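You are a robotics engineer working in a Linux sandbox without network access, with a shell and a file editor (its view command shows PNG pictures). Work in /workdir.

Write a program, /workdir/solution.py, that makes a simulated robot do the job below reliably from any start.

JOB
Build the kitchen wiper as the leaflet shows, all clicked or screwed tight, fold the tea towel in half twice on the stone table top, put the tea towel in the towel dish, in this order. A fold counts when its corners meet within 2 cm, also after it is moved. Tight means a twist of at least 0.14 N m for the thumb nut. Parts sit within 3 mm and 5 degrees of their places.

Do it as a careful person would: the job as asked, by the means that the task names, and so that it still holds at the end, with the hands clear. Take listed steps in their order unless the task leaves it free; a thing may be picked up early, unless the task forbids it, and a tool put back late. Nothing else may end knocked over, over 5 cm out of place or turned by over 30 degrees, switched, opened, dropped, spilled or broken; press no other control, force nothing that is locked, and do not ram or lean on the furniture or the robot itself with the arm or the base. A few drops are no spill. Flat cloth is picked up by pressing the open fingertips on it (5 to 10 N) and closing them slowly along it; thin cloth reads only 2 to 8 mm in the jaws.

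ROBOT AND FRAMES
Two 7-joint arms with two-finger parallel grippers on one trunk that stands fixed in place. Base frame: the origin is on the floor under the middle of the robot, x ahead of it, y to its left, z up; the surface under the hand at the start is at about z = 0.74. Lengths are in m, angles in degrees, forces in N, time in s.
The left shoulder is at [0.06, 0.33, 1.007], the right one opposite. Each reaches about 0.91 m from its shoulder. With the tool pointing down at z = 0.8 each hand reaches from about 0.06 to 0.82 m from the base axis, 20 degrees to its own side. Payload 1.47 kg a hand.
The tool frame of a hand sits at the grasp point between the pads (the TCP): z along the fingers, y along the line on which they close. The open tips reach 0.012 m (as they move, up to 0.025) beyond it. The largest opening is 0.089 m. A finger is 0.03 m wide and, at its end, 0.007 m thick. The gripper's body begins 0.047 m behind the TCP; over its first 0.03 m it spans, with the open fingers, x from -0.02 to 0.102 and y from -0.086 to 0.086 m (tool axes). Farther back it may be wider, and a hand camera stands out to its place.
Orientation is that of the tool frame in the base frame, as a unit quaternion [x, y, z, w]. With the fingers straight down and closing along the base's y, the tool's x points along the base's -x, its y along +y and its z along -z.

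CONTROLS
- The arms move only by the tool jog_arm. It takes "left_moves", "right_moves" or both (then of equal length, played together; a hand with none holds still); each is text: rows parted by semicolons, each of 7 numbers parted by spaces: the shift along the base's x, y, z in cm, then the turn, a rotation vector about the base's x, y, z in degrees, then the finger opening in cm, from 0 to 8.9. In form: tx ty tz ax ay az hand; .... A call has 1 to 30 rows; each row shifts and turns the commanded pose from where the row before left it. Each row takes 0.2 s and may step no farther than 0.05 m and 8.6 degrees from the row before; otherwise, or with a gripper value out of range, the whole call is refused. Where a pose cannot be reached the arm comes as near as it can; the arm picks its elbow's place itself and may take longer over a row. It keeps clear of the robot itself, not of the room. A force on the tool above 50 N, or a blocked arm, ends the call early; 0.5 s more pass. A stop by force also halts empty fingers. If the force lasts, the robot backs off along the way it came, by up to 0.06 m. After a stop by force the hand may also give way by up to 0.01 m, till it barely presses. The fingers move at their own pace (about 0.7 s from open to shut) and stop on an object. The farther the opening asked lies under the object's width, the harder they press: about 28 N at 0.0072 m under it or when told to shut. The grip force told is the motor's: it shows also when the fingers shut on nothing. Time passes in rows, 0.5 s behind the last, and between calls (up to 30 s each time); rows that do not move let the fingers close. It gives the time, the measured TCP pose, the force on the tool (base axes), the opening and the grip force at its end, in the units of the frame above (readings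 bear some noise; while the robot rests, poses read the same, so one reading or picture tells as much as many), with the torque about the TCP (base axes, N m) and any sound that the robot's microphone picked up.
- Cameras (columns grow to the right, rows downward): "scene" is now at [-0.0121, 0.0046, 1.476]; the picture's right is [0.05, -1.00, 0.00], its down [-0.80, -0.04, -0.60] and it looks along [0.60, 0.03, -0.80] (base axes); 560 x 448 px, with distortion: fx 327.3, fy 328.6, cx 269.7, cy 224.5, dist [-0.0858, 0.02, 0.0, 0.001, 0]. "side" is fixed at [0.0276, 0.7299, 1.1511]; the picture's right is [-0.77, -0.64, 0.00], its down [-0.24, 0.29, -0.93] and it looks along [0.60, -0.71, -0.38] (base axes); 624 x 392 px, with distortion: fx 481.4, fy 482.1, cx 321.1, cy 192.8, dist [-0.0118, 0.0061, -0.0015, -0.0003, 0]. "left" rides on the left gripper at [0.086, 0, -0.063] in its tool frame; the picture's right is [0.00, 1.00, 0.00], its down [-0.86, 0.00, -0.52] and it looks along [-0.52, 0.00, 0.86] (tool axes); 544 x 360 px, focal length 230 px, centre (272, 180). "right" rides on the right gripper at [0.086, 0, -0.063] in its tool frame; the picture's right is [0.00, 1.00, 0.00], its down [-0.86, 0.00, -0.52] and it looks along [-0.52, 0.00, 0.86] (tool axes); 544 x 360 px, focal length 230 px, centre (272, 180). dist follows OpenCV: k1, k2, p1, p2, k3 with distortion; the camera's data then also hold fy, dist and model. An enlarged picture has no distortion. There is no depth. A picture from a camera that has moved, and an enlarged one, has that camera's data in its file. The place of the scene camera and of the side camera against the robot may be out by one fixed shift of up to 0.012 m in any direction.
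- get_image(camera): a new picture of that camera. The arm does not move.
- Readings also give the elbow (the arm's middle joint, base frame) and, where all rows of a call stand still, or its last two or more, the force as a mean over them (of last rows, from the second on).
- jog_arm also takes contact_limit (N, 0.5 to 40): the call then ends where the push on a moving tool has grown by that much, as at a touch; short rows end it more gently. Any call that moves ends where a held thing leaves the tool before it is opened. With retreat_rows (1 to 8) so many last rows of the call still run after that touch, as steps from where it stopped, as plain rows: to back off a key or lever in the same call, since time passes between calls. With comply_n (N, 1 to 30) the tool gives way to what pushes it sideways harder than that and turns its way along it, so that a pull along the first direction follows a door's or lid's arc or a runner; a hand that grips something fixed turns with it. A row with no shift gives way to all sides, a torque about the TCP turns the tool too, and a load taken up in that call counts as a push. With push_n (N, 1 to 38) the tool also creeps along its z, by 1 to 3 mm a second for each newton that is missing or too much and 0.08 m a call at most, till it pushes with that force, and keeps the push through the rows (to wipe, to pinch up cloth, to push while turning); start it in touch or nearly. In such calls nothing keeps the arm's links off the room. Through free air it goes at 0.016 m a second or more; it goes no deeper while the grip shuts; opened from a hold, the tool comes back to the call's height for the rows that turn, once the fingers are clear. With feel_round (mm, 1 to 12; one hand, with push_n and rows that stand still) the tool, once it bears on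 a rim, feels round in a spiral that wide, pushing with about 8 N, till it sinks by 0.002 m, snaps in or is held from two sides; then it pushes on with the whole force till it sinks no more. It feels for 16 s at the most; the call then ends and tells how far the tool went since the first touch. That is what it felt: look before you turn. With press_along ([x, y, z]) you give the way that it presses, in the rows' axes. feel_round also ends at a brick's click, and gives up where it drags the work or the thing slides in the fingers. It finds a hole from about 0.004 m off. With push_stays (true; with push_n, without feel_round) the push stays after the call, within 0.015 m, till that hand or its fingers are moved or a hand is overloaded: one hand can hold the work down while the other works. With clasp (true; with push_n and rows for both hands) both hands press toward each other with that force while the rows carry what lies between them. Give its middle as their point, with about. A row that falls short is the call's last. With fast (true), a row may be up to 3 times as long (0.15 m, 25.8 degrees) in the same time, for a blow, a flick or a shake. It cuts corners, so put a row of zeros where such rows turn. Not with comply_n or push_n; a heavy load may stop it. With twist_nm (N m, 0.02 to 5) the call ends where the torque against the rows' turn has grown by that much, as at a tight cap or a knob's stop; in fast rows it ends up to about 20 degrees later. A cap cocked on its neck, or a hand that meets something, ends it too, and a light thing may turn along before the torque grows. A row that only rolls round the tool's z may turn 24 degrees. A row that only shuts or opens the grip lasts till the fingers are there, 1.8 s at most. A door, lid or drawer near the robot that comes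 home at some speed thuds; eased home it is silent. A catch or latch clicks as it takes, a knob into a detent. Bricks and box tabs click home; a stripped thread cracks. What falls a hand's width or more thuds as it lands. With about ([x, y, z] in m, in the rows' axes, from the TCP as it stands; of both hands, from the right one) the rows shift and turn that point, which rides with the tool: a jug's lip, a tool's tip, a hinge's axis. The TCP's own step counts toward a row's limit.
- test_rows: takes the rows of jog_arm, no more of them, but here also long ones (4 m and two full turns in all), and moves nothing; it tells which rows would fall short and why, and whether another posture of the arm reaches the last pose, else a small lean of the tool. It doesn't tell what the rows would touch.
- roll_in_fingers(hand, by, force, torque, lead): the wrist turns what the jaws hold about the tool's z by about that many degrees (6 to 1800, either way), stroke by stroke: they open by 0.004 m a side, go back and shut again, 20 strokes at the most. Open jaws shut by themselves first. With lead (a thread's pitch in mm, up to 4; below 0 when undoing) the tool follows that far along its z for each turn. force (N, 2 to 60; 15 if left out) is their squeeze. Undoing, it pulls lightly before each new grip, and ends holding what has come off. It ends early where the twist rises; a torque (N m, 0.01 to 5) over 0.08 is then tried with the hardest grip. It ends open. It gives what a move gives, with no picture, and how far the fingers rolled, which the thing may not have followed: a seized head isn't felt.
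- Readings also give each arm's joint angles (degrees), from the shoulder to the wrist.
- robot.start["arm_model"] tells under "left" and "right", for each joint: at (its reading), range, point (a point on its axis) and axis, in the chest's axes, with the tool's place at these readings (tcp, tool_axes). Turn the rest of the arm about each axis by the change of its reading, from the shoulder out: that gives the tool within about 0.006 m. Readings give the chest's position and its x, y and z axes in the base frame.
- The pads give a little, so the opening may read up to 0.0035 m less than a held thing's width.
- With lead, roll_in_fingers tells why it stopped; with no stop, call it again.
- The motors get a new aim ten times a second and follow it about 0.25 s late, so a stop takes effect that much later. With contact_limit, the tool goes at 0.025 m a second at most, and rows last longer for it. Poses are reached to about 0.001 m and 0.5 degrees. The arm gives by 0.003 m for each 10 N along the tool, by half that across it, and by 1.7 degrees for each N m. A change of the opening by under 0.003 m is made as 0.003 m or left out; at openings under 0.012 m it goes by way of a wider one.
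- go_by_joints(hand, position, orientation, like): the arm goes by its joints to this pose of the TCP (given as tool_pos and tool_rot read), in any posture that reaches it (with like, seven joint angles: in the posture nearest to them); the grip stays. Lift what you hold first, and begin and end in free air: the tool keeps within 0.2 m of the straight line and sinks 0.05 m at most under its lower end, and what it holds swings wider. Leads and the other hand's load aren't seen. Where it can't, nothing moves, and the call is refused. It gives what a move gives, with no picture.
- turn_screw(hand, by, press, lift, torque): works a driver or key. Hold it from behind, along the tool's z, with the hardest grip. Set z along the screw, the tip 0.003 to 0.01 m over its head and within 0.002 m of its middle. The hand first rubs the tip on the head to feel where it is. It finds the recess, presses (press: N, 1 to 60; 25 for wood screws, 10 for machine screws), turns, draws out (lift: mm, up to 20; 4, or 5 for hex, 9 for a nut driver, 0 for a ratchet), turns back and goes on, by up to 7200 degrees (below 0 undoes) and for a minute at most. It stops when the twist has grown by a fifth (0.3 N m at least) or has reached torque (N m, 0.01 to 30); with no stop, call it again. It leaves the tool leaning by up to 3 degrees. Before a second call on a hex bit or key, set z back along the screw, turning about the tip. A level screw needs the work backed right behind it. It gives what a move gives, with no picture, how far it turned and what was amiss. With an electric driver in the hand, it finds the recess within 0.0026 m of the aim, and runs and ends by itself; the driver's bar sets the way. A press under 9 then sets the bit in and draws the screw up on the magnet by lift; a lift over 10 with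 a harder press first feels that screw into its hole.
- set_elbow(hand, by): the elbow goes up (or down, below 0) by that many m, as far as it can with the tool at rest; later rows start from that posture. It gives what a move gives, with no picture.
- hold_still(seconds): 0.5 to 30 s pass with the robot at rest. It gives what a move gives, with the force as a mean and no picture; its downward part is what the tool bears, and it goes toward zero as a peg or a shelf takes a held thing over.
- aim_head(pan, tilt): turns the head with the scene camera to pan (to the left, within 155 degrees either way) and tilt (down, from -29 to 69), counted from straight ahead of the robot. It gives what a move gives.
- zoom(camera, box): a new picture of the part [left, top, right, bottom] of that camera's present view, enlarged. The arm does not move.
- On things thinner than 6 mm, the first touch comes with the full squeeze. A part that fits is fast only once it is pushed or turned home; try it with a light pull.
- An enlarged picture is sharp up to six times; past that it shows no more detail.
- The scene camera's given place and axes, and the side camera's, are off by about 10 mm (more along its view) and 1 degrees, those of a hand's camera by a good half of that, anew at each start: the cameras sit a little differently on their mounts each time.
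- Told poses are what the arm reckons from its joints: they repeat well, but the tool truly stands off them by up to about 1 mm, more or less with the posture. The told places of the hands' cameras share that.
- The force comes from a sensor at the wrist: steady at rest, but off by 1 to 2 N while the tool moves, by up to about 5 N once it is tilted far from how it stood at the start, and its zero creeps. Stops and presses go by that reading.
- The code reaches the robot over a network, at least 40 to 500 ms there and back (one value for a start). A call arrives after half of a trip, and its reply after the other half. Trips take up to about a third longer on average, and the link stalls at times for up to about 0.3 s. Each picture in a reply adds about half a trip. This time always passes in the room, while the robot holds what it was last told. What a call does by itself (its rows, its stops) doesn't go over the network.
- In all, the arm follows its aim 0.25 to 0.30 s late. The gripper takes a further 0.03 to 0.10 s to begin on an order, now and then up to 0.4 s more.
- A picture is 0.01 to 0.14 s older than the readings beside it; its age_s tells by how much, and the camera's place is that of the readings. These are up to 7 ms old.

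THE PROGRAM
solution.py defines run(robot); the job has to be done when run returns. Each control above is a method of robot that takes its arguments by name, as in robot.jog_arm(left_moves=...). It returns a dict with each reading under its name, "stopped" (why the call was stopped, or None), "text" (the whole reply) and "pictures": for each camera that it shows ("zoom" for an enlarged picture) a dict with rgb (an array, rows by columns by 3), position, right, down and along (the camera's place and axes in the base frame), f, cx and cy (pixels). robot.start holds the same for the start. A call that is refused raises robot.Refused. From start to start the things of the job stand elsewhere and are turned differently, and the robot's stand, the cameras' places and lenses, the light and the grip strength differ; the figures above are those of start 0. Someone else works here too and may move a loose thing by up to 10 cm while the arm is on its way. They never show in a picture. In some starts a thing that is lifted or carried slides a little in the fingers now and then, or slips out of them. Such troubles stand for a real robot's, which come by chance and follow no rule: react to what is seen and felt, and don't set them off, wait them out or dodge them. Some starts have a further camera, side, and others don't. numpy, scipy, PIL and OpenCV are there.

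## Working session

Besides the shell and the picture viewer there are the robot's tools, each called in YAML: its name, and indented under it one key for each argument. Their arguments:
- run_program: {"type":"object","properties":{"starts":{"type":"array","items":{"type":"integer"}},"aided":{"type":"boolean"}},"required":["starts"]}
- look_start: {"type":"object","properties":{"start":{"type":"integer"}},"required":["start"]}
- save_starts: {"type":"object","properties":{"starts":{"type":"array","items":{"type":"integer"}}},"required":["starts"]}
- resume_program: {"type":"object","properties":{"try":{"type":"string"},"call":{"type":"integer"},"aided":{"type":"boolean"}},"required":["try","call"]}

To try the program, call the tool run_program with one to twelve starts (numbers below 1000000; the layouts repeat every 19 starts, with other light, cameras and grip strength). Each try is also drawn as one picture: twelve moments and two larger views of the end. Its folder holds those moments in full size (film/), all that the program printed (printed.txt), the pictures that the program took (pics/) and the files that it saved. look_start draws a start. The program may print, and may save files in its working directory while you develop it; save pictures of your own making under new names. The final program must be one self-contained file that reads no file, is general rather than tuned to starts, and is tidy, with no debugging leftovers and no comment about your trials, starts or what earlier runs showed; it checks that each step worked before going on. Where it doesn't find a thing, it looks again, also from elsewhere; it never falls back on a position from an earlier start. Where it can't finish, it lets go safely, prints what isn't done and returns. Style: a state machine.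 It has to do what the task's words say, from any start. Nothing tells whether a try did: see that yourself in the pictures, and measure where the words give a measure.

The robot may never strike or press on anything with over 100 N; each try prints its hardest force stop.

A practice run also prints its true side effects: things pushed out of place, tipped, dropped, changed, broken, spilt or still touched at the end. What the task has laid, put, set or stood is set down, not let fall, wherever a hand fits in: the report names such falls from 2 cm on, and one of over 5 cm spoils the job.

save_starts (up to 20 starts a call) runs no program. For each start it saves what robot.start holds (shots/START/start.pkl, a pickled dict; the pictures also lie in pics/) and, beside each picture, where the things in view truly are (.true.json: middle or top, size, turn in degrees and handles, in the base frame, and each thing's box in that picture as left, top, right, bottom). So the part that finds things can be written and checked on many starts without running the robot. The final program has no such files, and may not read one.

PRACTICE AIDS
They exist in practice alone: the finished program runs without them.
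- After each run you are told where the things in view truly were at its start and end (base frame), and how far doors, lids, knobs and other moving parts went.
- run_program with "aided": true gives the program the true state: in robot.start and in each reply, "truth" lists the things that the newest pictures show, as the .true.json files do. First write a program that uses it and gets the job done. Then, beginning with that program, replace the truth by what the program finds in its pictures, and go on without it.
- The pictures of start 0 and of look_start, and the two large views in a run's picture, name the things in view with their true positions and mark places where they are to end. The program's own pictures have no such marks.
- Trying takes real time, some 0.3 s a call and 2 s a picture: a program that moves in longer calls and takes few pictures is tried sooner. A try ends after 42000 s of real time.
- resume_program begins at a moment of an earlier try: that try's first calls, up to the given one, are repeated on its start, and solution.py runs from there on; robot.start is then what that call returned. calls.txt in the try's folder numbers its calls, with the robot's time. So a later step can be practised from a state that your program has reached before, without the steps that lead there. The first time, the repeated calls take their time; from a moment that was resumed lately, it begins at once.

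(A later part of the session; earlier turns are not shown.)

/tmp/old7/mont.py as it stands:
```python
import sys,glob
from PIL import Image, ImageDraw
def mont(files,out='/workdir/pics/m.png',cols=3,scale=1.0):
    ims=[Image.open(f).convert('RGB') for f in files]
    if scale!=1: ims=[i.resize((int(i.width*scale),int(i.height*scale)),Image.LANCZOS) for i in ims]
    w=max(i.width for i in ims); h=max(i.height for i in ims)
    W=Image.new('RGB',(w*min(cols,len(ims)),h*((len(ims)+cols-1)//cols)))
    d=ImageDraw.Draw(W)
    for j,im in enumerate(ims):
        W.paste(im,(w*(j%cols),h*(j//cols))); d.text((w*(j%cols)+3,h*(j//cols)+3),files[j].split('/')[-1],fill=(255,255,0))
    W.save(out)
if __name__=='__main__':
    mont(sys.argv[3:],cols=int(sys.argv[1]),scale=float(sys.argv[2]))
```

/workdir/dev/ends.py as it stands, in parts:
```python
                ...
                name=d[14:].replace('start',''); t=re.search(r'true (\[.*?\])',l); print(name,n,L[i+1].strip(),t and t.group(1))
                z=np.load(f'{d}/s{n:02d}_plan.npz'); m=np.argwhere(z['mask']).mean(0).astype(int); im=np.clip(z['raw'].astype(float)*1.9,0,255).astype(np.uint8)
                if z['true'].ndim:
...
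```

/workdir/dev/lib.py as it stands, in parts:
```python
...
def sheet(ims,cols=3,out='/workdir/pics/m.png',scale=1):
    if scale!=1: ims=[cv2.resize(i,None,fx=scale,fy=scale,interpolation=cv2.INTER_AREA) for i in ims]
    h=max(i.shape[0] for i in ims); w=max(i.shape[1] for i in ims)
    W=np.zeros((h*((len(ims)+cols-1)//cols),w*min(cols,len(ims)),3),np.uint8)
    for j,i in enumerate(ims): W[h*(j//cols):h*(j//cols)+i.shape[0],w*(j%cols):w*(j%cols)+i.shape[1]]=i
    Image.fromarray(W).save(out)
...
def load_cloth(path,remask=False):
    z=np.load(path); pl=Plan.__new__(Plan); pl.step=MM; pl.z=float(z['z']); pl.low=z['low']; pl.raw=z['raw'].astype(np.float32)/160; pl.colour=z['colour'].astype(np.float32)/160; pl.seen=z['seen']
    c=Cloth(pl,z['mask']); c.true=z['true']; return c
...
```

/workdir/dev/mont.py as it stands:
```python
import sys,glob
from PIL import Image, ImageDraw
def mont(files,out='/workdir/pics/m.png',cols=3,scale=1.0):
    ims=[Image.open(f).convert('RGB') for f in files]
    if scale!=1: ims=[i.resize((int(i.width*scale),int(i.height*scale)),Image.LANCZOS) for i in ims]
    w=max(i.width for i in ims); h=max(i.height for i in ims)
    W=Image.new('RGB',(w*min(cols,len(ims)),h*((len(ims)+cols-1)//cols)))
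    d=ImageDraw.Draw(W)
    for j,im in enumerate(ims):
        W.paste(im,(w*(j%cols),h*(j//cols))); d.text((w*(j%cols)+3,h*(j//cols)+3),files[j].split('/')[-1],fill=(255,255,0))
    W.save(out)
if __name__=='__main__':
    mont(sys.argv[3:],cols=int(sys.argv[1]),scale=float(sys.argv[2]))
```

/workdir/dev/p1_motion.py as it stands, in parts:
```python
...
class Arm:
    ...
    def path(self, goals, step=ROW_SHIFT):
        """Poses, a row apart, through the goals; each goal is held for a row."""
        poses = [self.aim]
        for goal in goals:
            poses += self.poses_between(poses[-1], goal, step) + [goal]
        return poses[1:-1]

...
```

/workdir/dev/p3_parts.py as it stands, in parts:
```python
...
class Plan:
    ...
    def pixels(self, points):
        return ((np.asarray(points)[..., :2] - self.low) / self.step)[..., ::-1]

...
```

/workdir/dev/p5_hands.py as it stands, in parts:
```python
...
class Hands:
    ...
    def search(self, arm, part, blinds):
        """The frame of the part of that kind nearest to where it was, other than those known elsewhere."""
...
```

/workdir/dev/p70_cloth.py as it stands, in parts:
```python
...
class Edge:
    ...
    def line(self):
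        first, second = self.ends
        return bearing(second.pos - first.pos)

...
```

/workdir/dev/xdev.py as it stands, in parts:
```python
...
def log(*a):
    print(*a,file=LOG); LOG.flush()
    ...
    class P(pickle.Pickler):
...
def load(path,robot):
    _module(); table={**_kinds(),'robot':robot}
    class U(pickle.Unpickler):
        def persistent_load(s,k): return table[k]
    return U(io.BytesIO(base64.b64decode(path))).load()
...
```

```bash
cd /workdir/dev; cat > t_loss.py <<'E'
import glob,re,sys,os,numpy as np
rows=[]
for pat in sys.argv[1:]:
  for d in sorted(glob.glob(f'/workdir/runs/{pat}_start*')):
    L=open(d+'/log.txt').read().split('\n'); slips=sum('slipped' in l for l in L)
    I=[i for i,l in enumerate(L) if l.startswith('  lay')]
    for i in I:
        j=next((j for j in range(i,len(L)) if L[j].startswith('STATE')),len(L)); seg=L[i:j]
        st=[l for l in L[:i] if l.startswith('STATE')][-1].split()[1]
        rot=int(L[i].split(']')[1].split()[1]); P={}; first=None
        for k,l in enumerate(seg):
            m=re.match(r'(\d+) t\S+ jog_ (.) (\d+) (\{.*\})? ?\[(.*?)\].* g (\S+) (\S+)',l)
            if not m: continue
            if k+1<len(seg) and seg[k+1].split()[0]==m.group(1) and int(m.group(3))>4 and len(P)==2 and all(p[2]>10 for p in P.values()): first=k; break
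            P[m.group(2)]=(np.array(m.group(5).split(),float),float(m.group(6)),float(m.group(7)))
        if first is None: continue
        lost=[(k-first)//2 for k,l in enumerate(seg) if k>=first and 'left the tool' in l]
        info=re.search(r'row (\d+) \((.)',[l for l in seg[first:] if 'left the tool' in l][0]).groups()+(seg[first].split()[4],) if lost else ''
        sp=[l for l in seg if l.startswith('  span')]
        rows.append((abs(rot),os.path.basename(d).replace('start',''),st[:6],rot,round(1000*np.linalg.norm((P['l'][0]-P['r'][0])[:2])),P['l'][1],P['r'][1],lost[:1],info,sp[:1],slips))
for lo,hi in((0,20),(20,60),(60,200)):
    R=[r for r in rows if lo<=r[0]<hi]; print(lo,hi,len(R),sum(bool(r[7]) for r in R))
for r in sorted(rows):
    if r[7] or r[0]>=60 and r[2]=='spread': print(*r[1:])
E
python3 t_loss.py 067 068 069 070 072
```

```text
0 20 109 3
20 60 64 0
60 200 78 7
072_115 spread 0 198 0.0085 0.0013 [3] ('30', 'l', '30') ['  span 0.1968 0.1914'] 0
067_33 spread 1 188 0.0023 0.0016 [5] ('25', 'r', '30') ['  span 0.2269 0.2184'] 1
068_39 spread 10 217 0.0072 0.002 [0] ('23', 'l', '29') [] 0
069_65 spread 61 183 0.0024 0.0027 []  ['  span 0.2159 0.2109'] 0
070_79 spread 64 216 0.0024 0.0024 []  ['  span 0.2268 0.1995'] 0
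069_75 spread -66 174 0.0029 0.0024 []  ['  span 0.1798 0.2021'] 0
072_108 spread 74 198 0.0026 0.0023 []  ['  span 0.2 0.1955'] 0
072_108 spread 75 220 0.0023 0.002 []  ['  span 0.2405 0.2191'] 0
070_77 spread -81 320 0.0024 0.0021 []  ['  span 0.324 0.3208'] 0
068_39 spread -82 272 0.0023 0.0032 []  ['  span 0.2892 0.309'] 0
069_60 spread -83 315 0.0024 0.0024 []  ['  span 0.3225 0.3171'] 0
072_108 spread 83 202 0.005 0.0033 []  ['  span 0.1985 0.1948'] 0
069_63 spread 84 310 0.0016 0.0024 []  ['  span 0.3129 0.3098'] 0
069_75 spread -85 196 0.0019 0.0024 []  ['  span 0.186 0.1959'] 0
069_75 spread 87 306 0.0024 0.0024 []  ['  span 0.3168 0.31'] 0
069_73 spread -88 181 0.0023 0.0021 []  ['  span 0.2025 0.1987'] 0
069_73 spread -88 262 0.0023 0.0023 []  ['  span 0.2716 0.2632'] 0
068_48 spread -89 325 0.0023 0.0023 []  ['  span 0.3243 0.3207'] 0
069_57 spread 89 304 0.0019 0.0026 []  ['  span 0.3163 0.3059'] 0
069_72 spread -89 206 0.0024 0.0021 []  ['  span 0.2024 0.1989'] 1
070_76 spread 89 221 0.0007 0.0091 [0] ('18', 'l', '28') [] 0
072_107 spread 89 199 0.002 0.0007 [0] ('9', 'r', '30') [] 0
072_117 spread 89 158 0.0029 0.002 []  ['  span 0.2061 0.2027'] 0
072_117 spread 89 279 0.0024 0.0024 []  ['  span 0.2888 0.2804'] 0
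068_56 spread -90 222 0.0015 0.0023 [0] ('28', 'l', '30') [] 0
070_85 spread -90 203 0.0011 0.0014 []  ['  span 0.1984 0.1971'] 0
072_117 spread 90 298 0.002 0.0024 []  ['  span 0.3112 0.3009'] 0
068_56 spread 91 281 0.0023 0.0023 []  ['  span 0.2873 0.2835'] 0
070_82 spread 91 314 0.0024 0.0024 []  ['  span 0.3213 0.3168'] 0
072_107 spread 91 277 0.0023 0.0023 []  ['  span 0.288 0.279'] 0
072_113 spread -91 309 0.0023 0.0021 []  ['  span 0.3223 0.3183'] 0
069_60 spread -92 236 0.0024 0.0015 []  ['  span 0.3146 0.2975'] 0
070_80 spread -92 282 0.0032 0.004 []  ['  span 0.3131 0.3106'] 0
072_114 spread 92 260 0.001 0.0024 [0] ('29', 'l', '30') [] 0
068_56 spread -93 220 0.0027 0.0019 []  ['  span 0.2293 0.2245'] 0
072_117 spread 93 201 0.0024 0.0011 [0] ('26', 'r', '29') [] 0
069_57 spread -94 205 0.0026 0.0032 []  ['  span 0.2067 0.2746'] 0
069_72 spread 95 310 0.0024 0.0024 []  ['  span 0.3187 0.3152'] 1
070_79 spread -95 310 0.0024 0.0024 []  ['  span 0.3207 0.3138'] 0
072_110 spread 95 213 0.0023 0.002 []  ['  span 0.2058 0.204'] 0
072_114 spread 95 240 0.0021 0.0024 []  ['  span 0.2522 0.2589'] 0
069_68 spread -101 215 0.0024 0.0027 []  ['  span 0.262 0.2869'] 0
070_94 spread -101 276 0.0024 0.0036 []  ['  span 0.3206 0.3294'] 0
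072_114 spread -102 192 0.0018 0.0021 [0] ('18', 'l', '30') [] 0
069_72 spread 103 309 0.0021 0.0021 []  ['  span 0.3118 0.3094'] 1
067_33 spread -104 225 0.0023 0.0023 []  ['  span 0.2237 0.2152'] 1
069_69 spread -106 232 0.0032 0.0008 [0] ('17', 'r', '30') [] 0
070_76 spread -107 315 0.0024 0.0024 []  ['  span 0.3181 0.3099'] 0
067_16 spread 108 290 0.0024 0.0024 []  ['  span 0.315 0.2968'] 0
070_80 spread 108 204 0.0021 0.0021 []  ['  span 0.1981 0.1955'] 0
069_75 spread -112 318 0.0019 0.0024 []  ['  span 0.3363 0.3341'] 0
072_117 spread 112 244 0.0024 0.0024 []  ['  span 0.273 0.2437'] 0
067_9 spread -114 226 0.0023 0.0023 []  ['  span 0.2274 0.2174'] 0
072_116 spread -121 277 0.0024 0.0024 []  ['  span 0.323 0.3152'] 0
072_111 spread 123 201 0.0023 0.0016 []  ['  span 0.1965 0.1947'] 0
068_56 spread -126 281 0.0023 0.0023 []  ['  span 0.319 0.2879'] 0
067_6 spread -138 302 0.0024 0.0024 []  ['  span 0.3135 0.3074'] 0
```

```bash
cd /workdir/dev; cat > t_pin.py <<'E'
import glob,re,sys,os,numpy as np,collections
rows=[]
for pat in sys.argv[1:]:
  for d in sorted(glob.glob(f'/workdir/runs/{pat}_start*')):
    st='';last={};un=None
    for l in open(d+'/log.txt'):
        if l.startswith('STATE'): st=l.split()[1]
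        if l.startswith('  uneven'): un=float(l.split()[1])
        m=re.match(r'(\d+) t\S+ jog_ (.) (\d+) (\{.*\})? ?\[(.*?)\] y(\S+) l(\S+).* g (\S+) (\S+)',l)
        if not m: continue
        g=float(m.group(8))
        if m.group(4) and 'push_n' in m.group(4) and int(m.group(3))>5 and st in('spread_towel','fold_lengthwise') and last.get(m.group(2),0)>0.03 and g<0.03:
            rows.append((os.path.basename(d)[:3]+'_'+d.split('start')[1],m.group(1),st[:6],round(last[m.group(2)]*1000),round(float(m.group(7))),un,g*1000,float(m.group(9))))
        last[m.group(2)]=g
for key,f in(('state',lambda r:r[2]),('open',lambda r:round(r[3]/5)*5),('lean',lambda r:round(r[4]/7)*7)):
    G=collections.defaultdict(list)
    for r in rows: G[f(r)].append(r[6])
    for k,v in sorted(G.items()): print(key,k,len(v),np.histogram(v,[-1,0.5,1.25,1.85,3.5,6,40])[0])
for r in rows:
    if r[3]>40 or r[6]<1.85 or r[6]>6: print(*r)
E
python3 t_pin.py 068 069 070 072
```

```text
state fold_l 117 [  0   0   0 116   1   0]
state spread 404 [ 29   7  15 225  65  63]
open 30 2 [0 0 0 2 0 0]
open 35 475 [ 26   7  15 330  43  54]
open 45 44 [ 3  0  0  9 23  9]
lean 0 455 [ 22   6  12 303  56  56]
lean 7 33 [ 2  1  2 21  2  5]
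lean 14 33 [ 5  0  1 17  8  2]
068_39 575 spread 36 0 -0.09 7.5 21.8
068_40 573 spread 35 14 -0.28 0.0 22.6
068_40 582 spread 46 14 0.39 0.0 22.5
068_40 648 spread 35 0 0.38 1.2 27.7
068_42 542 spread 35 1 -0.05 6.8999999999999995 5.7
068_45 560 spread 35 0 -0.06 0.0 20.3
068_45 573 spread 46 0 -0.17 4.0 3.5
068_47 578 spread 35 1 0.34 1.6 28.4
068_48 504 spread 35 0 0.26 0.0 1.6
068_48 513 spread 45 0 0.07 2.7 27.9
068_48 601 spread 45 14 -0.05 4.4 5.0
068_51 504 spread 36 0 -0.24 1.5 27.5
068_52 568 spread 35 14 -0.1 0.0 22.8
068_52 577 spread 45 14 0.13 25.2 0.0
068_52 721 spread 45 0 -0.12 2.2 27.8
068_55 578 spread 36 0 -0.01 0.0 17.8
068_55 589 spread 45 0 0.16 2.6 28.5
068_56 514 spread 36 0 0.22 7.6 6.8
068_56 525 spread 35 2 0.01 6.1000000000000005 5.4
068_56 662 spread 35 0 -0.15 6.5 4.7
069_57 541 spread 35 0 0.39 7.0 4.0
069_57 911 spread 35 0 -0.35 0.0 18.4
069_57 920 spread 45 0 -0.15 4.8 3.3
069_57 992 fold_l 45 0 0.34 2.6 28.0
069_60 901 spread 35 2 0.43 0.0 18.4
069_60 912 spread 46 1 0.31 7.7 13.0
069_60 921 spread 36 0 0.4 0.0 23.0
069_60 1000 spread 35 1 0.42 7.7 8.2
069_63 577 spread 36 7 0.04 1.6 27.9
069_63 900 spread 35 0 -0.31 0.0 22.6
069_63 911 spread 45 0 -0.41 10.4 26.4
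069_63 950 spread 36 1 -0.04 6.4 5.9
069_63 1006 spread 46 0 -0.26 12.0 26.3
069_64 924 spread 35 1 0.32 0.0 17.9
069_64 941 spread 46 2 1.05 4.0 27.9
069_64 1018 spread 36 0 0.36 6.4 2.7
069_65 521 spread 35 2 0.22 0.0 20.5
069_65 530 spread 46 1 0.44 2.7 27.5
069_65 924 spread 35 0 -0.35 6.5 2.7
069_65 933 spread 46 0 -0.35 7.3 6.4
069_66 587 spread 35 0 -0.26 0.0 0.7
069_66 598 spread 46 0 -0.09 3.6 4.4
069_68 847 spread 35 0 -0.36 8.5 28.4
069_68 856 spread 46 0 -0.08 3.1 7.0
069_68 962 spread 36 1 -0.01 6.1000000000000005 4.7
069_68 1220 spread 35 1 -0.02 6.1000000000000005 3.0
069_68 1238 spread 46 0 0.14 11.6 27.3
069_69 634 spread 35 0 0.34 6.4 19.8
069_69 643 spread 45 0 -0.23 2.9 6.2
069_69 1160 spread 35 0 -0.24 0.8 26.8
069_72 968 spread 35 1 0.3 0.0 22.5
069_72 979 spread 46 0 0.07 3.6 2.6
069_72 1071 spread 35 1 0.01 0.0 22.7
069_72 1080 spread 46 0 -0.23 3.6 4.4
069_73 559 spread 35 2 -0.59 0.0 22.8
069_73 572 spread 46 1 -0.39 0.0 22.6
069_73 1148 spread 34 2 0.72 6.3 2.7
069_73 1280 spread 35 0 0.2 7.6 23.8
069_73 1289 spread 45 1 0.28 5.3 5.9
070_76 755 spread 46 0 0.1 10.9 25.6
070_76 768 spread 35 7 0.33 0.7 27.7
070_76 826 spread 36 3 -1.16 1.8 27.8
070_76 868 spread 36 0 0.09 7.3 6.9
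070_76 877 spread 35 1 0.05 7.3 22.8
070_76 961 spread 35 1 0.54 9.1 28.0
070_77 587 spread 35 0 -0.4 0.9 26.5
070_77 598 spread 35 7 0.41 8.4 7.4
070_79 679 spread 35 0 0.1 0.0 22.6
070_79 688 spread 45 0 0.25 3.6 5.6
070_79 1006 spread 46 1 0.3 3.6 28.1
070_79 1075 spread 35 0 0.07 6.4 4.4
070_79 1109 spread 35 0 0.25 6.4 5.2
070_79 1127 spread 45 0 -0.24 4.0 27.7
070_79 1193 spread 46 1 0.28 7.6 14.3
070_80 572 spread 36 1 0.06 6.3 3.9
070_80 954 spread 35 7 -0.01 8.8 22.7
070_82 538 spread 36 2 -1.19 7.9 9.6
070_85 586 spread 35 0 0.2 0.0 18.5
070_85 595 spread 45 0 -0.01 2.5 28.3
070_85 999 spread 35 2 0.1 6.8 4.5
070_85 1049 spread 35 0 0.16 1.1 28.0
070_85 1058 spread 35 14 0.31 1.4 27.7
070_85 1261 spread 35 1 -0.26 7.6 8.0
070_88 1238 spread 35 0 -0.03 1.2 8.0
070_88 1247 spread 46 0 -0.06 4.8 3.8
070_88 1353 spread 35 0 -0.15 6.5 3.4
070_88 1389 spread 35 2 0.21 6.7 4.1
070_88 1400 spread 35 1 -0.35 0.0 15.1
070_88 1409 spread 46 1 -0.29 4.0 6.0
070_90 520 spread 35 14 0.27 0.0 22.7
070_90 537 spread 46 14 -0.61 6.8 11.0
070_94 492 spread 35 1 0.03 6.7 5.8
070_94 675 fold_l 46 0 0.36 4.8 3.1
070_94 832 spread 35 0 -0.12 6.7 5.0
070_94 841 spread 35 0 0.16 8.4 21.9
070_94 852 spread 45 0 -0.17 3.6 27.8
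072_107 512 spread 35 0 -0.09 1.6 27.8
072_107 610 spread 35 0 0.26 0.7 27.9
072_108 803 spread 35 0 0.12 1.7 28.2
072_108 864 spread 35 7 0.1 6.8999999999999995 3.6
072_108 875 spread 45 7 -0.22 5.3 4.0
072_108 1049 spread 35 7 0.21 6.3 3.6
072_108 1102 spread 46 14 -0.45 5.0 27.6
072_108 1196 spread 35 0 -0.12 0.0 17.1
072_108 1207 spread 46 0 -0.16 4.3 3.5
072_109 598 spread 35 14 -0.37 0.0 22.9
072_109 615 spread 46 15 -0.54 3.6 3.1
072_110 589 spread 35 0 0.19 1.6 28.2
072_110 1021 spread 35 0 0.17 7.9 5.4
072_111 538 spread 35 3 -1.48 8.1 6.6
072_111 589 spread 35 1 0.28 1.6 27.9
072_111 802 spread 34 0 -0.18 7.3 4.8
072_111 811 spread 35 1 0.17 6.5 5.6
072_112 652 spread 35 0 0.1 0.0 23.1
072_112 663 spread 46 0 0.43 4.4 6.0
072_112 1031 spread 46 0 0.24 4.4 4.3
072_112 1048 spread 35 3 -0.71 6.8 6.2
072_112 1224 spread 35 1 -0.01 6.8 8.7
072_112 1233 spread 35 0 0.07 0.0 18.8
072_112 1242 spread 46 0 -0.41 2.8 27.1
072_113 773 spread 35 0 0.31 6.4 3.6
072_113 973 spread 35 0 -0.03 1.6 27.6
072_114 762 spread 35 2 -0.52 7.7 6.0
072_114 844 spread 35 0 0.25 6.3 3.4
072_114 884 spread 35 0 -0.29 1.8 27.9
072_114 989 spread 35 3 1.04 7.7 21.1
072_114 1076 spread 35 0 -0.19 1.8 27.8
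072_114 1144 spread 35 2 0.18 7.3 4.3
072_115 562 spread 35 1 -0.22 0.0 22.6
072_115 573 spread 46 1 -0.15 4.0 9.3
072_115 905 spread 35 8 0.38 1.6 28.3
072_115 995 spread 35 0 -0.26 1.3 27.9
072_115 1006 spread 35 0 0.08 8.8 25.3
072_117 653 spread 35 0 0.14 1.5 27.2
072_117 713 spread 35 0 -0.26 6.4 4.8
072_117 722 spread 35 0 -0.21 7.9 7.7
072_117 861 spread 35 7 -0.08 0.0 22.3
072_117 872 spread 46 7 -0.45 0.0 20.6
072_117 967 spread 35 1 0.39 0.0 22.7
072_117 978 spread 46 2 -0.04 4.4 6.9
```

```bash
cd /workdir/runs; for s in 114 111; do awk '/STATE fold_lengthwise/{p=1} p{print} /STATE lift_towel_out/{exit}' 072_start$s/log.txt | grep -v 'zoom\|CHECKP' | awk '/RESULT|size|LAY|haul|uneven|STATE fold|STATE stow/{print; if(/uneven/&&c)n=9; if(/fold_cross/)c=1; next} n>0{print;n--}' | cut -c1-200; echo; done; cd ../dev; python3 mont.py 4 0.9 ../runs/072_start114/s0{4,5,6}_seen.png ../runs/072_start111/s0{5,6,7,8,9}_seen.png
```

```text
STATE fold_lengthwise 12 
  uneven 0.21 [0.6028 0.9691 0.9864]
  uneven 0.45 [ 0.1923 -0.3924  0.2753]
RESULT seen [0.536 0.   ] open 0.50/0.51 merits [(0.95, 2.1), (0.94, 3.5), (0.74, 1.5), (0.86, 2.5)] edges 29 true [5, 9, 356, 353, 359, 350] top 13
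  size [359.5902 123.0757 355.9901 126.6187]
STATE fold_crosswise 12 
  haul [ 0.548 -0.1    0.754] 0 179 270 115 tilt 0
  uneven -0.06 [ 1.3385  1.6242 -0.5358]
616 t971.0 jog_ r 11 {'push_n': 10} [0.4853 0.0026 0.7681] y179.5 l12.6 F [ 0.1 -0.3 11.6] Tz 0.01 g 0.0049 4.0 J5/36 
617 t972.4 jog_ r 1  [0.4835 0.0003 0.7681] y179.0 l12.1 F [1.1 0.1 2.6] Tz 0.0 g 0.0024 27.8 J4/36 
618 t973.3 jog_ r 1  [0.485  0.002  0.7738] y179.7 l12.6 F [ 0.3 -0.2  0.2] Tz 0.0 g 0.0024 28.4 J4/36 
619 t974.5 jog_ r 1  [0.4852 0.0022 0.774 ] y179.7 l12.6 F [ 0.1 -0.1  0.2] Tz 0.0 g 0.05 0.1 J4/36 
620 t975.4 jog_ r 1  [0.4845 0.0016 0.8035] y179.7 l12.6 F [ 0.4 -0.6  0.2] Tz 0.02 g 0.05 0.0 J2/39 
621 t976.4 jog_ r 2  [ 0.5356 -0.0002  0.7942] y179.7 l0.2 F [ 0.2 -0.1  0.7] Tz 0.0 g 0.05 0.1 J0/41 
622 t978.1 jog_ r 5 {'contact_limit': 5} [ 0.5356 -0.0006  0.7689] y179.4 l0.3 F [0.3 0.  0.7] Tz 0.0 g 0.05 0.1 J2/39 
623 t980.3 jog_ r 1  [ 0.5358 -0.0007  0.7685] y179.3 l0.3 F [ 0.3 -0.2  1. ] Tz 0.0 g 0.0119 28.4 J2/39 
624 t986.5 jog_ r 28  [ 0.2981 -0.1006  0.9942] y-90.2 l0.2 F [ 0.4 -0.1  0. ] Tz -0.01 g 0.0119 28.4 J-3/38 
LAY hang max 145 ahead [50.  7. -2. -4.] side [-22.  34.  70. -64.] z [12. 78. 76. 21.] 0.0119 [0.526, -0.503]
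LAY hauled max 191 ahead [-204. -128. -133. -198.] side [-86.  67.  91. -42.] z [1. 1. 1. 1.] 0.0119 [0.526, -0.503]
LAY landed max 190 ahead [-209. -138. -144. -205.] side [-90.  65.  89. -46.] z [1. 1. 1. 1.] 0.0119 [0.526, -0.503]
RESULT seen [ 0.456 -0.109] open 0.32/0.34 merits [(0.31, 1.5), (0.4, 0.5), (0.96, 1.8)] edges 12 true [170, 148, 25, 44, 190, 130] top 34
  size [278.8872 322.0898 226.9749 197.2874]

STATE fold_lengthwise 12 
  uneven -0.27 [ 0.4399 -0.5676  0.7127]
  uneven 0.44 [1.1034 1.0877 0.5021]
RESULT seen [0.535 0.002] open 0.49/0.52 merits [(0.95, 2.2), (0.88, 2.7), (0.89, 0.5), (0.85, 2.0)] edges 29 true [3, 15, 351, 351, 350, 352] top 16
  size [356.4014 124.501  355.7564 125.0581]
STATE fold_crosswise 12 
  haul [ 0.502 -0.1    0.754] 0 180 270 113 tilt 0
  uneven 0.57 [ 0.8427  0.5821 -0.4321]
692 t1193.0 jog_ r 1 {'push_n': 10} [0.4828 0.0024 0.7658] y-179.8 l12.2 F [-1.9 -1.9 11.2] Tz 0.0 g 0.0507 1.6 J4/36 
693 t1194.2 jog_ r 2 {'push_n': 10} [0.4829 0.0033 0.766 ] y-179.7 l12.3 F [-0.2 -0.9  8.5] Tz 0.01 g 0.0504 1.7 J5/36 
  uneven -0.06 [ 1.387   1.5522 -0.5486]
694 t1198.1 jog_ r 11 {'push_n': 10} [0.4834 0.0022 0.7684] y-179.9 l12.2 F [ 0.5 -1.4 10.4] Tz 0.03 g 0.0044 28.6 J5/36 
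695 t1199.0 jog_ r 1  [0.4822 0.0019 0.7686] y-179.9 l12.2 F [ 0.5 -0.3  0.9] Tz 0.02 g 0.0039 28.4 J5/36 
696 t1200.0 jog_ r 1  [0.4828 0.0015 0.7735] y-179.9 l12.2 F [ 0.3 -0.4  0. ] Tz 0.02 g 0.0039 27.8 J4/37 
697 t1201.3 jog_ r 1  [0.4828 0.0016 0.7738] y-179.9 l12.2 F [ 0.2 -0.5 -0.1] Tz 0.0 g 0.0499 0.0 J4/37 
698 t1202.3 jog_ r 1  [0.4828 0.0016 0.8048] y-179.9 l12.2 F [ 0.3 -0.6  0.4] Tz 0.02 g 0.0499 0.1 J2/40 
699 t1203.7 jog_ r 2  [0.534  0.001  0.7944] y-179.8 l0.4 F [ 0.4 -0.5 -0.1] Tz -0.01 g 0.0499 0.1 J0/41 
700 t1205.4 jog_ r 5 {'contact_limit': 5} [0.5343 0.0019 0.7688] y-179.8 l0.4 F [ 0.  -0.4 -0.2] Tz 0.0 g 0.0499 0.1 J2/39 
701 t1206.8 jog_ r 1  [0.5347 0.0016 0.769 ] y-179.8 l0.3 F [-0.1 -0.5  0.1] Tz -0.01 g 0.0039 28.1 J2/39 
702 t1213.6 jog_ r 30  [ 0.283  -0.0905  0.9946] y-100.2 l0.1 F [-0.2 -0.4 -0.3] Tz -0.05 g 0.0039 27.9 J-0/38 
LAY hang max 51 ahead [  5.  15. -35.  -9.] side [51. 56. 52. 50.] z [62. 69. 76. 66.] 0.0039 [0.495, -0.45]
LAY hauled max 20 ahead [-149. -146. -145. -147.] side [55. 57. 58. 54.] z [ 2.  1. 21.  4.] 0.0036 [0.495, -0.45]
LAY landed max 19 ahead [-158. -155. -154. -156.] side [53. 56. 57. 53.] z [ 2.  1. 20.  4.] 0.0036 [0.495, -0.45]
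RESULT seen [ 0.43  -0.105] open 0.24/0.27 merits [(0.59, 6.0), (0.96, 2.4), (0.95, 1.4), (0.87, 0.5)] edges 4 true [4, 17, 19, 3, 19, 4] top 20
  size [126.4903 171.765  129.9598 169.6141]
STATE stow_towel 12 
  haul [ 0.5636 -0.4628  0.758 ] -11 -88 -101 104 tilt 15
LAY scooped max 19 ahead [-167. -165. -164. -165.] side [24. 27. 28. 24.] z [ 2.  1. 20.  4.] 0.0044 [0.495, -0.45]
LAY hang max 47 ahead [ -3.  14. -31. -13.] side [63. 59. 62. 48.] z [66. 66. 78. 66.] 0.0044 [0.495, -0.45]
LAY hauled max 20 ahead [-127. -124. -121. -129.] side [65. 66. 70. 57.] z [ 7.  6. 21.  8.] 0.0044 [0.495, -0.45]
LAY landed max 20 ahead [-157. -154. -152. -160.] side [65. 65. 70. 56.] z [ 7.  6. 20.  8.] 0.0044 [0.495, -0.45]
RESULT seen [ 0.492 -0.446] open 0.24/0.27 merits [(0.72, 0.5), (0.56, 5.8), (0.78, 3.1), (0.7, 0.6)] edges 4 true [3, 20, 15, 9, 15, 11] top 25
  size [127.2996 175.6833 122.8752 169.478 ]
```

View /workdir/pics/m.png

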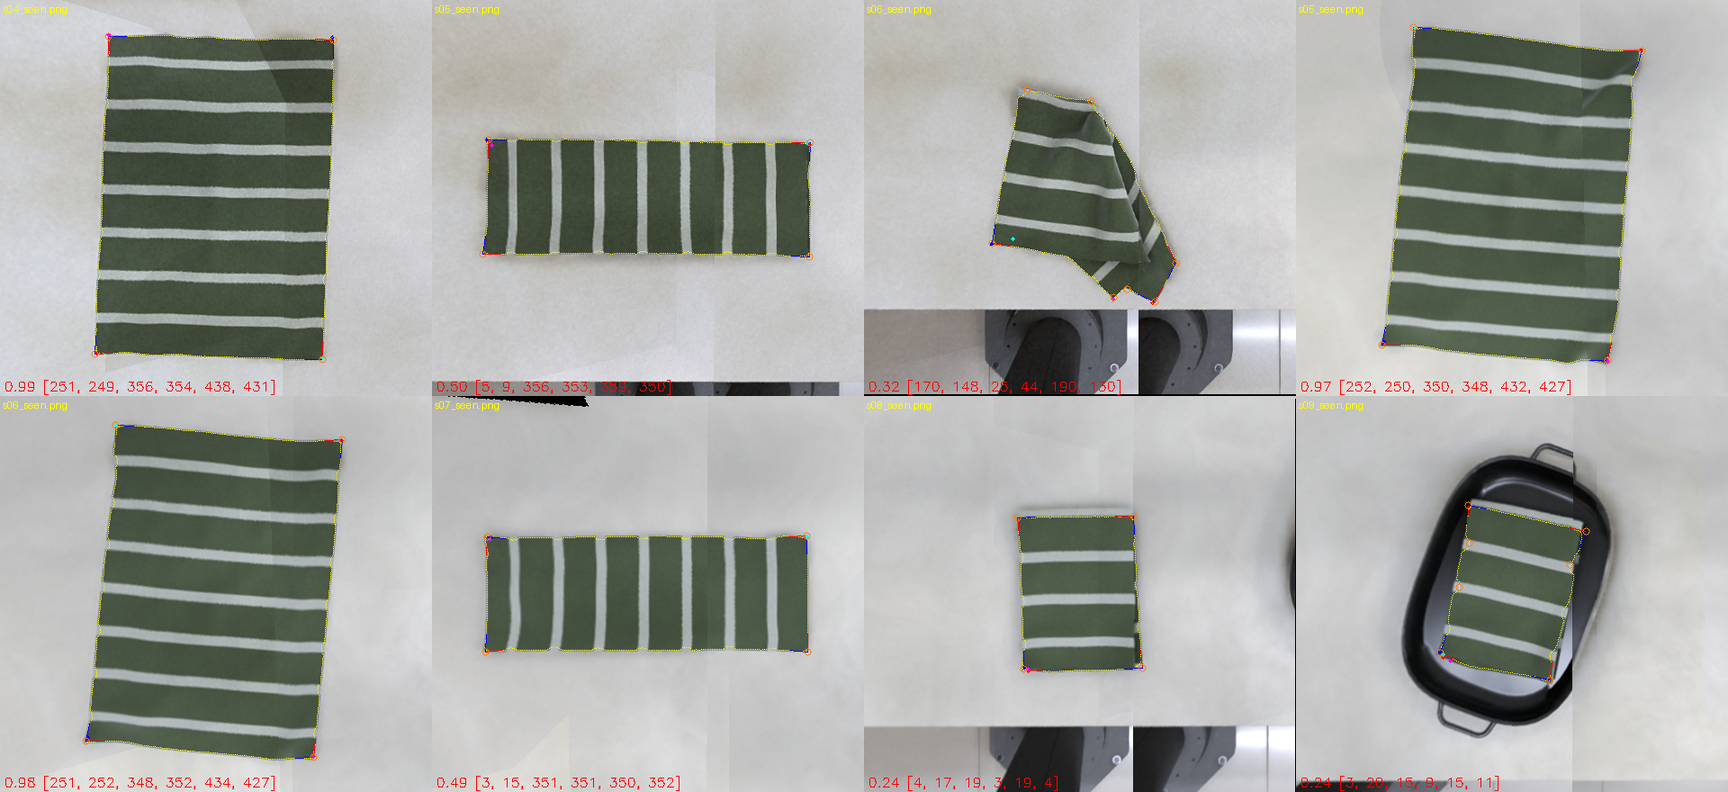

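```bash
cd /workdir/dev; cat > t_f2.py <<'E'
import glob,re,sys,os,numpy as np,itertools
for pat in sys.argv[1:]:
  for d in sorted(glob.glob(f'/workdir/runs/{pat}_start*')):
    L=open(d+'/log.txt').read().split('\n'); R=[i for i,l in enumerate(L) if l.startswith('RESULT seen')]
    P=sorted(glob.glob(d+'/s*_plan.npz'),key=lambda p:int(os.path.basename(p)[1:].split('_')[0]))
    for i in [i for i,l in enumerate(L) if l.startswith('STATE fold_cross')]:
        j=next((j for j in range(i+1,len(L)) if L[j].startswith('STATE')),len(L)); seg=L[i:j]
        k=[k for k,l in enumerate(seg) if re.search(r"jog_ r 1[01] \{'push_n",l)]
        if not k: continue
        g=[float(re.search(r' g (\S+)',l).group(1))*1000 for l in seg[k[0]:k[0]+8] if ' g ' in l]
        n=sum(r<i for r in R); zs=[]
        if len(P)==len(R):
            for m in (n-2,n-1,n,n+1):
                if m<len(P):
                    t=np.load(P[m])['true']
                    if np.ndim(t): zs.append(str(((t[:,2]-.74)*1000).round().astype(int).tolist()).replace(' ','')+(' %d/%d'%tuple(1000*max(np.linalg.norm((a-b)[:q]) for a,b in itertools.combinations(t,2)) for q in(2,3)) if m>=n else ''))
        print(os.path.basename(d).replace('start',''),'%.1f %.1f'%(g[2],g[-1]),*zs)
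E
python3 t_f2.py 067 068 069 070 072
```

```text
067_11 4.0 3.6 [1,2,1,1] [2,2,2,1] [2,1,5,4] 4/5 [7,5,8,9] 12/12
067_12 4.4 4.4 [2,1,1,2] [1,2,1,1] [3,2,6,5] 6/7 [8,6,10,8] 9/9
067_16 6.0 4.5 [1,1,1,1] [1,2,3,1] [2,1,6,4] 5/7 [7,5,9,8] 9/9
067_20 4.0 4.5 [1,1,1,1] [4,2,1,5] [6,6,3,1] 8/9 [11,10,7,5] 8/9
067_21 2.7 2.7 [3,1,1,2] [1,3,2,1] [1,4,3,1] 345/345
067_32 3.5 4.3 [1,1,1,1] [2,3,2,1] [2,1,6,4] 7/7 [6,5,10,8] 7/8
067_33 4.4 4.8 [1,5,5,1] [2,1,1,2] [5,5,4,1] 5/6 [6,9,7,5] 17/17
067_6 6.5 4.3 [1,1,1,2] [1,3,2,1] [2,1,5,4] 8/9 [6,5,10,8] 11/12
068_39 4.0 4.0 [1,1,1,4] [1,2,1,1] [2,1,4,3] 7/8 [7,5,7,7] 13/13
068_40 5.5 4.3 [1,4,1,1] [4,2,1,3] [7,6,2,1] 6/8 [10,10,7,5] 9/9
068_42 3.9 4.4 [1,1,1,19] [1,2,2,1] [2,1,5,3] 7/8 [6,5,10,8] 11/11
068_43 5.6 4.4 [1,1,1,1] [2,1,1,3] [6,5,2,1] 5/7 [11,10,7,5] 7/8
068_45 5.3 4.0 [1,2,1,2] [2,1,2,4] [5,4,2,1] 10/10 [8,11,6,5] 34/34
068_46 5.2 4.7 [1,2,1,2] [2,1,2,4] [2,6,2,1] 18/19 [12,10,7,5] 50/50
068_47 2.7 4.3 [1,2,1,1] [1,4,2,1] [2,1,6,4] 12/12 [2,1,5,3] 14/14
068_48 4.4 4.4 [1,1,1,1] [4,3,1,3] [8,8,2,1] 5/9 [11,13,7,5] 13/15
068_51 5.5 5.5 [1,1,1,1] [1,2,2,1] [2,2,6,6] 9/10 [6,5,11,11] 8/10
068_52 5.9 4.8 [1,1,2,1] [1,2,4,2]
068_55 6.1 3.8 [1,1,1,2] [5,3,1,4] [7,7,2,1] 6/8 [12,12,7,5] 5/8
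069_57 4.5 4.8 [1,1,3,3] [1,2,3,1] [2,1,6,3] 9/10 [1,3,8,1] 243/243
069_57 5.8 4.5 [1,9,1,1] [1,8,3,1] [2,13,1,2] 12/14 [6,14,3,5] 18/21
069_60 4.4 4.8 [1,1,1,4] [2,1,3,7] [6,4,2,1] 7/8 [1,1,1,1] 170/170
069_60 5.9 6.4 [1,1,1,4] [7,5,1,6] [11,10,2,1] 3/10 [11,10,3,1] 4/10
069_63 4.0 4.4 [1,1,6,6] [1,2,11,1] [2,1,14,3] 9/15 [3,1,15,3] 8/15
069_63 4.0 4.0 [2,4,6,1] [1,3,8,11] [5,7,1,1] 17/18 [5,7,1,1] 19/20
069_64 3.6 3.6 [1,2,1,3] [1,4,3,1] [2,1,4,4] 7/7 [4,2,4,4] 33/33
069_64 4.0 4.0 [1,3,1,11] [1,9,6,1] [2,1,10,3] 10/11 [2,1,10,3] 6/10
069_65 4.3 5.1 [1,5,7,2] [3,1,1,6] [5,4,2,1] 8/9 [5,5,3,1] 7/7
069_65 4.3 4.9 [1,1,8,6] [2,1,4,14] [9,8,7,1] 7/10 [8,7,6,1] 6/8
069_66 3.9 4.5 [1,1,1,1] [1,3,2,1] [2,1,5,4] 5/6 [1,7,2,1] 134/134
069_66 4.8 3.6 [1,6,6,1] [2,1,1,5] [1,3,5,10] 15/15 [1,5,5,10] 11/13
069_68 4.1 4.4 [1,2,5,2] [2,1,1,3] [5,4,2,1] 8/9 [5,5,4,1] 7/8
069_68 2.4 2.4 [4,10,1,1] [1,9,1,1] [1,9,1,1] 349/349 [1,9,1,2] 357/357
069_69 4.0 4.0 [4,1,1,1] [1,3,3,8] [4,3,11,8] 9/10 [4,3,10,8] 10/11
069_72 6.3 4.8 [1,1,1,1] [2,4,2,1] [2,1,6,4] 7/9 [2,1,6,4] 4/6
069_72 5.7 4.8 [5,10,1,1] [7,1,6,8] [1,8,10,12] 12/15 [1,7,10,12] 9/14
069_73 4.0 3.6 [1,4,1,2] [3,3,1,2] [7,6,2,1] 9/10 [1,7,2,1] 57/57
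069_75 6.0 4.8 [4,1,1,10] [1,2,2,1] [2,1,4,4] 8/9 [4,3,1,3] 46/46
069_75 4.3 4.3 [1,1,1,11] [1,2,3,1] [2,2,8,4] 6/7 [3,1,8,4] 4/7
070_76 3.8 3.8 [1,2,5,2] [1,4,9,13] [2,1,9,4] 6/9 [7,5,13,8] 8/9
070_77 4.5 4.8 [1,3,1,1] [2,1,3,5] [5,4,2,1] 11/11 [11,10,6,5] 10/11
070_79 6.0 4.4 [1,2,1,2] [3,2,2,5] [7,5,2,1] 5/7 [11,10,6,5] 6/8
070_80 4.4 4.8 [1,1,1,1] [3,2,5,7] [6,5,2,1] 6/7 [10,8,7,5] 5/7
070_82 6.0 5.3 [1,1,1,10] [1,2,2,1] [1,1,2,2] 7/7 [1,1,1,9] 278/278
070_82 3.6 4.3 [1,1,1,6] [4,3,4,8] [8,6,2,1] 8/10 [13,13,6,5] 6/10
070_85 6.1 5.8 [1,2,1,2] [2,1,1,5] [4,4,1,1] 12/12 [4,5,1,1] 12/12
070_85 4.0 4.0 [3,3,1,1] [1,5,3,1] [5,7,1,3] 17/18 [6,1,1,1] 198/198
070_88 4.0 4.3 [2,1,1,6] [4,2,1,3] [7,5,2,1] 7/9 [12,11,6,5] 9/10
070_88 2.4 4.3 [1,1,1,1] [1,2,2,1] [2,1,1,1] 23/23 [4,8,3,1] 245/245
070_90 2.5 4.3 [1,1,10,1] [3,1,1,3] [7,7,5,1] 8/9 [13,10,11,5] 13/13
070_93 4.8 4.1 [1,1,1,2] [1,2,1,1] [4,3,29,4] 18/31 [6,5,10,7] 6/6
070_94 6.0 4.8 [1,2,1,1] [4,4,3,1] [2,2,5,4] 9/10 [6,5,9,8] 9/9
070_94 4.3 4.8 [1,1,1,1] [2,8,3,2] [1,1,7,7] 8/10 [8,8,14,13] 11/12
072_107 4.3 4.3 [1,1,1,9] [5,4,5,17] [10,8,2,1] 7/10 [15,13,6,5] 4/10
072_108 5.9 4.0 [1,2,1,1] [2,1,1,3] [5,4,2,1] 8/9 [8,10,6,5] 12/12
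072_109 5.6 4.3 [1,1,1,2] [1,2,2,1] [2,1,4,3] 10/10 [6,5,8,7] 11/11
072_110 4.0 4.0 [1,1,1,1] [3,3,2,1] [1,1,4,3] 8/8 [7,5,7,8] 11/11
072_111 3.9 3.9 [1,1,11,7] [1,3,16,1] [2,1,20,4] 5/19 [7,6,20,8] 15/19
072_111 3.9 4.4 [1,9,4,5] [2,1,1,8] [8,3,3,1] 5/8 [11,8,8,5] 10/11
072_112 4.8 4.4 [1,1,4,2] [2,1,3,7] [4,4,1,1] 12/12 [9,10,6,5] 9/11
072_113 4.4 4.4 [1,1,1,1] [3,3,3,1] [1,1,4,4] 12/12 [6,5,8,8] 8/9
072_114 2.4 11.9 [1,2,1,1] [1,4,3,1] [1,1,1,1] 190/190 [2,3,5,14] 238/238
072_115 5.9 4.3 [1,1,3,12] [4,2,5,14] [6,5,2,1] 8/9 [12,11,6,5] 4/8
072_116 4.1 4.1 [1,2,1,2] [3,1,1,4] [5,4,2,1] 10/10 [10,10,6,5] 8/9
```

```bash
cd /workdir/dev; cat > t_show.py <<'E'
# what was really done at each look: t_show.py run_startS:a-b ...
from lib import *
ims=[]
for a in sys.argv[1:]:
    run,r=a.split(':'); lo,hi=map(int,r.split('-')); d='/workdir/runs/'+run
    L=open(d+'/log.txt').read().split('\n'); R=[i for i,l in enumerate(L) if l.startswith('RESULT seen')]+[len(L)]
    for n in range(lo,min(hi,len(R)-1)+1):
        c=load_cloth(f'{d}/s{n:02d}_plan.npz'); pl=c.plan
        im=np.clip(pl.raw*200,0,255).astype(np.uint8); im[~pl.seen]=0; P=lambda p:tuple(pl.pixels(p).round().astype(int).tolist()); txt=''
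        V=lambda l:[np.array(x.split(),float) for x in re.findall(r'\[([-\d. ]+)\]',l)]
        for l in L[R[n-1]:R[n]]:
            if l.startswith(('  tow','  tug')): v=V(l); cv2.arrowedLine(im,P(v[0]),P(v[1]),(0,0,255),3); txt+=l[1:5]+(' %.0f'%float(l.split(']')[2].split()[0]) if 'tow' in l else '')
            if l.startswith('  lay'): txt+=' lay'+l.split(']')[1].split()[1]
            if l.startswith('  brushed'): cv2.circle(im,P(V(l)[0]),10,(0,255,0),3); txt+=' brush'
            if l.startswith('  taut'): txt+=' taut'
            if l.startswith('STATE smooth'): txt+=' sm'
            if l.startswith('SETBACK'): txt+=' !'
            if re.search(r"jog_ . (7|8|9|10|11) \{'push_n': (8|10)",l): cv2.circle(im,P(V(l)[0]),9,(255,0,255),3)
            if l.startswith('  edges'):
                m=re.search(r'\(([\d.]+), (\w+), ([\d.]+)\)',l)
                if m and c.edges: e=min(c.edges,key=lambda e:abs(e.merit-float(m.group(1)))+30*abs(e.seen_length-float(m.group(3)))); cv2.line(im,P(e.ends[0].pos),P(e.ends[1].pos),(255,0,0),3); txt+=' '+m.group(1)
        if np.ndim(c.true):
            for q in c.true: cv2.circle(im,P(q),5,(255,255,0),-1)
        M=np.float32([[1,0,(pl.low[1]+0.38)*1000],[0,1,(pl.low[0]-0.26)*1000]]); im=cv2.warpAffine(im,M,(760,620),borderValue=(90,90,90))
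        im=np.ascontiguousarray(im[::-1,::-1]); cv2.putText(im,'%s:%d%s'%(run.split('start')[1],n,txt),(4,40),0,1.4,(255,0,0),3); ims.append(im)
sheet(ims,7,scale=0.35)
E
python3 t_show.py 072_start108:9-22 072_start112:12-29 072_start116:20-28
```

```text
(no output)
```

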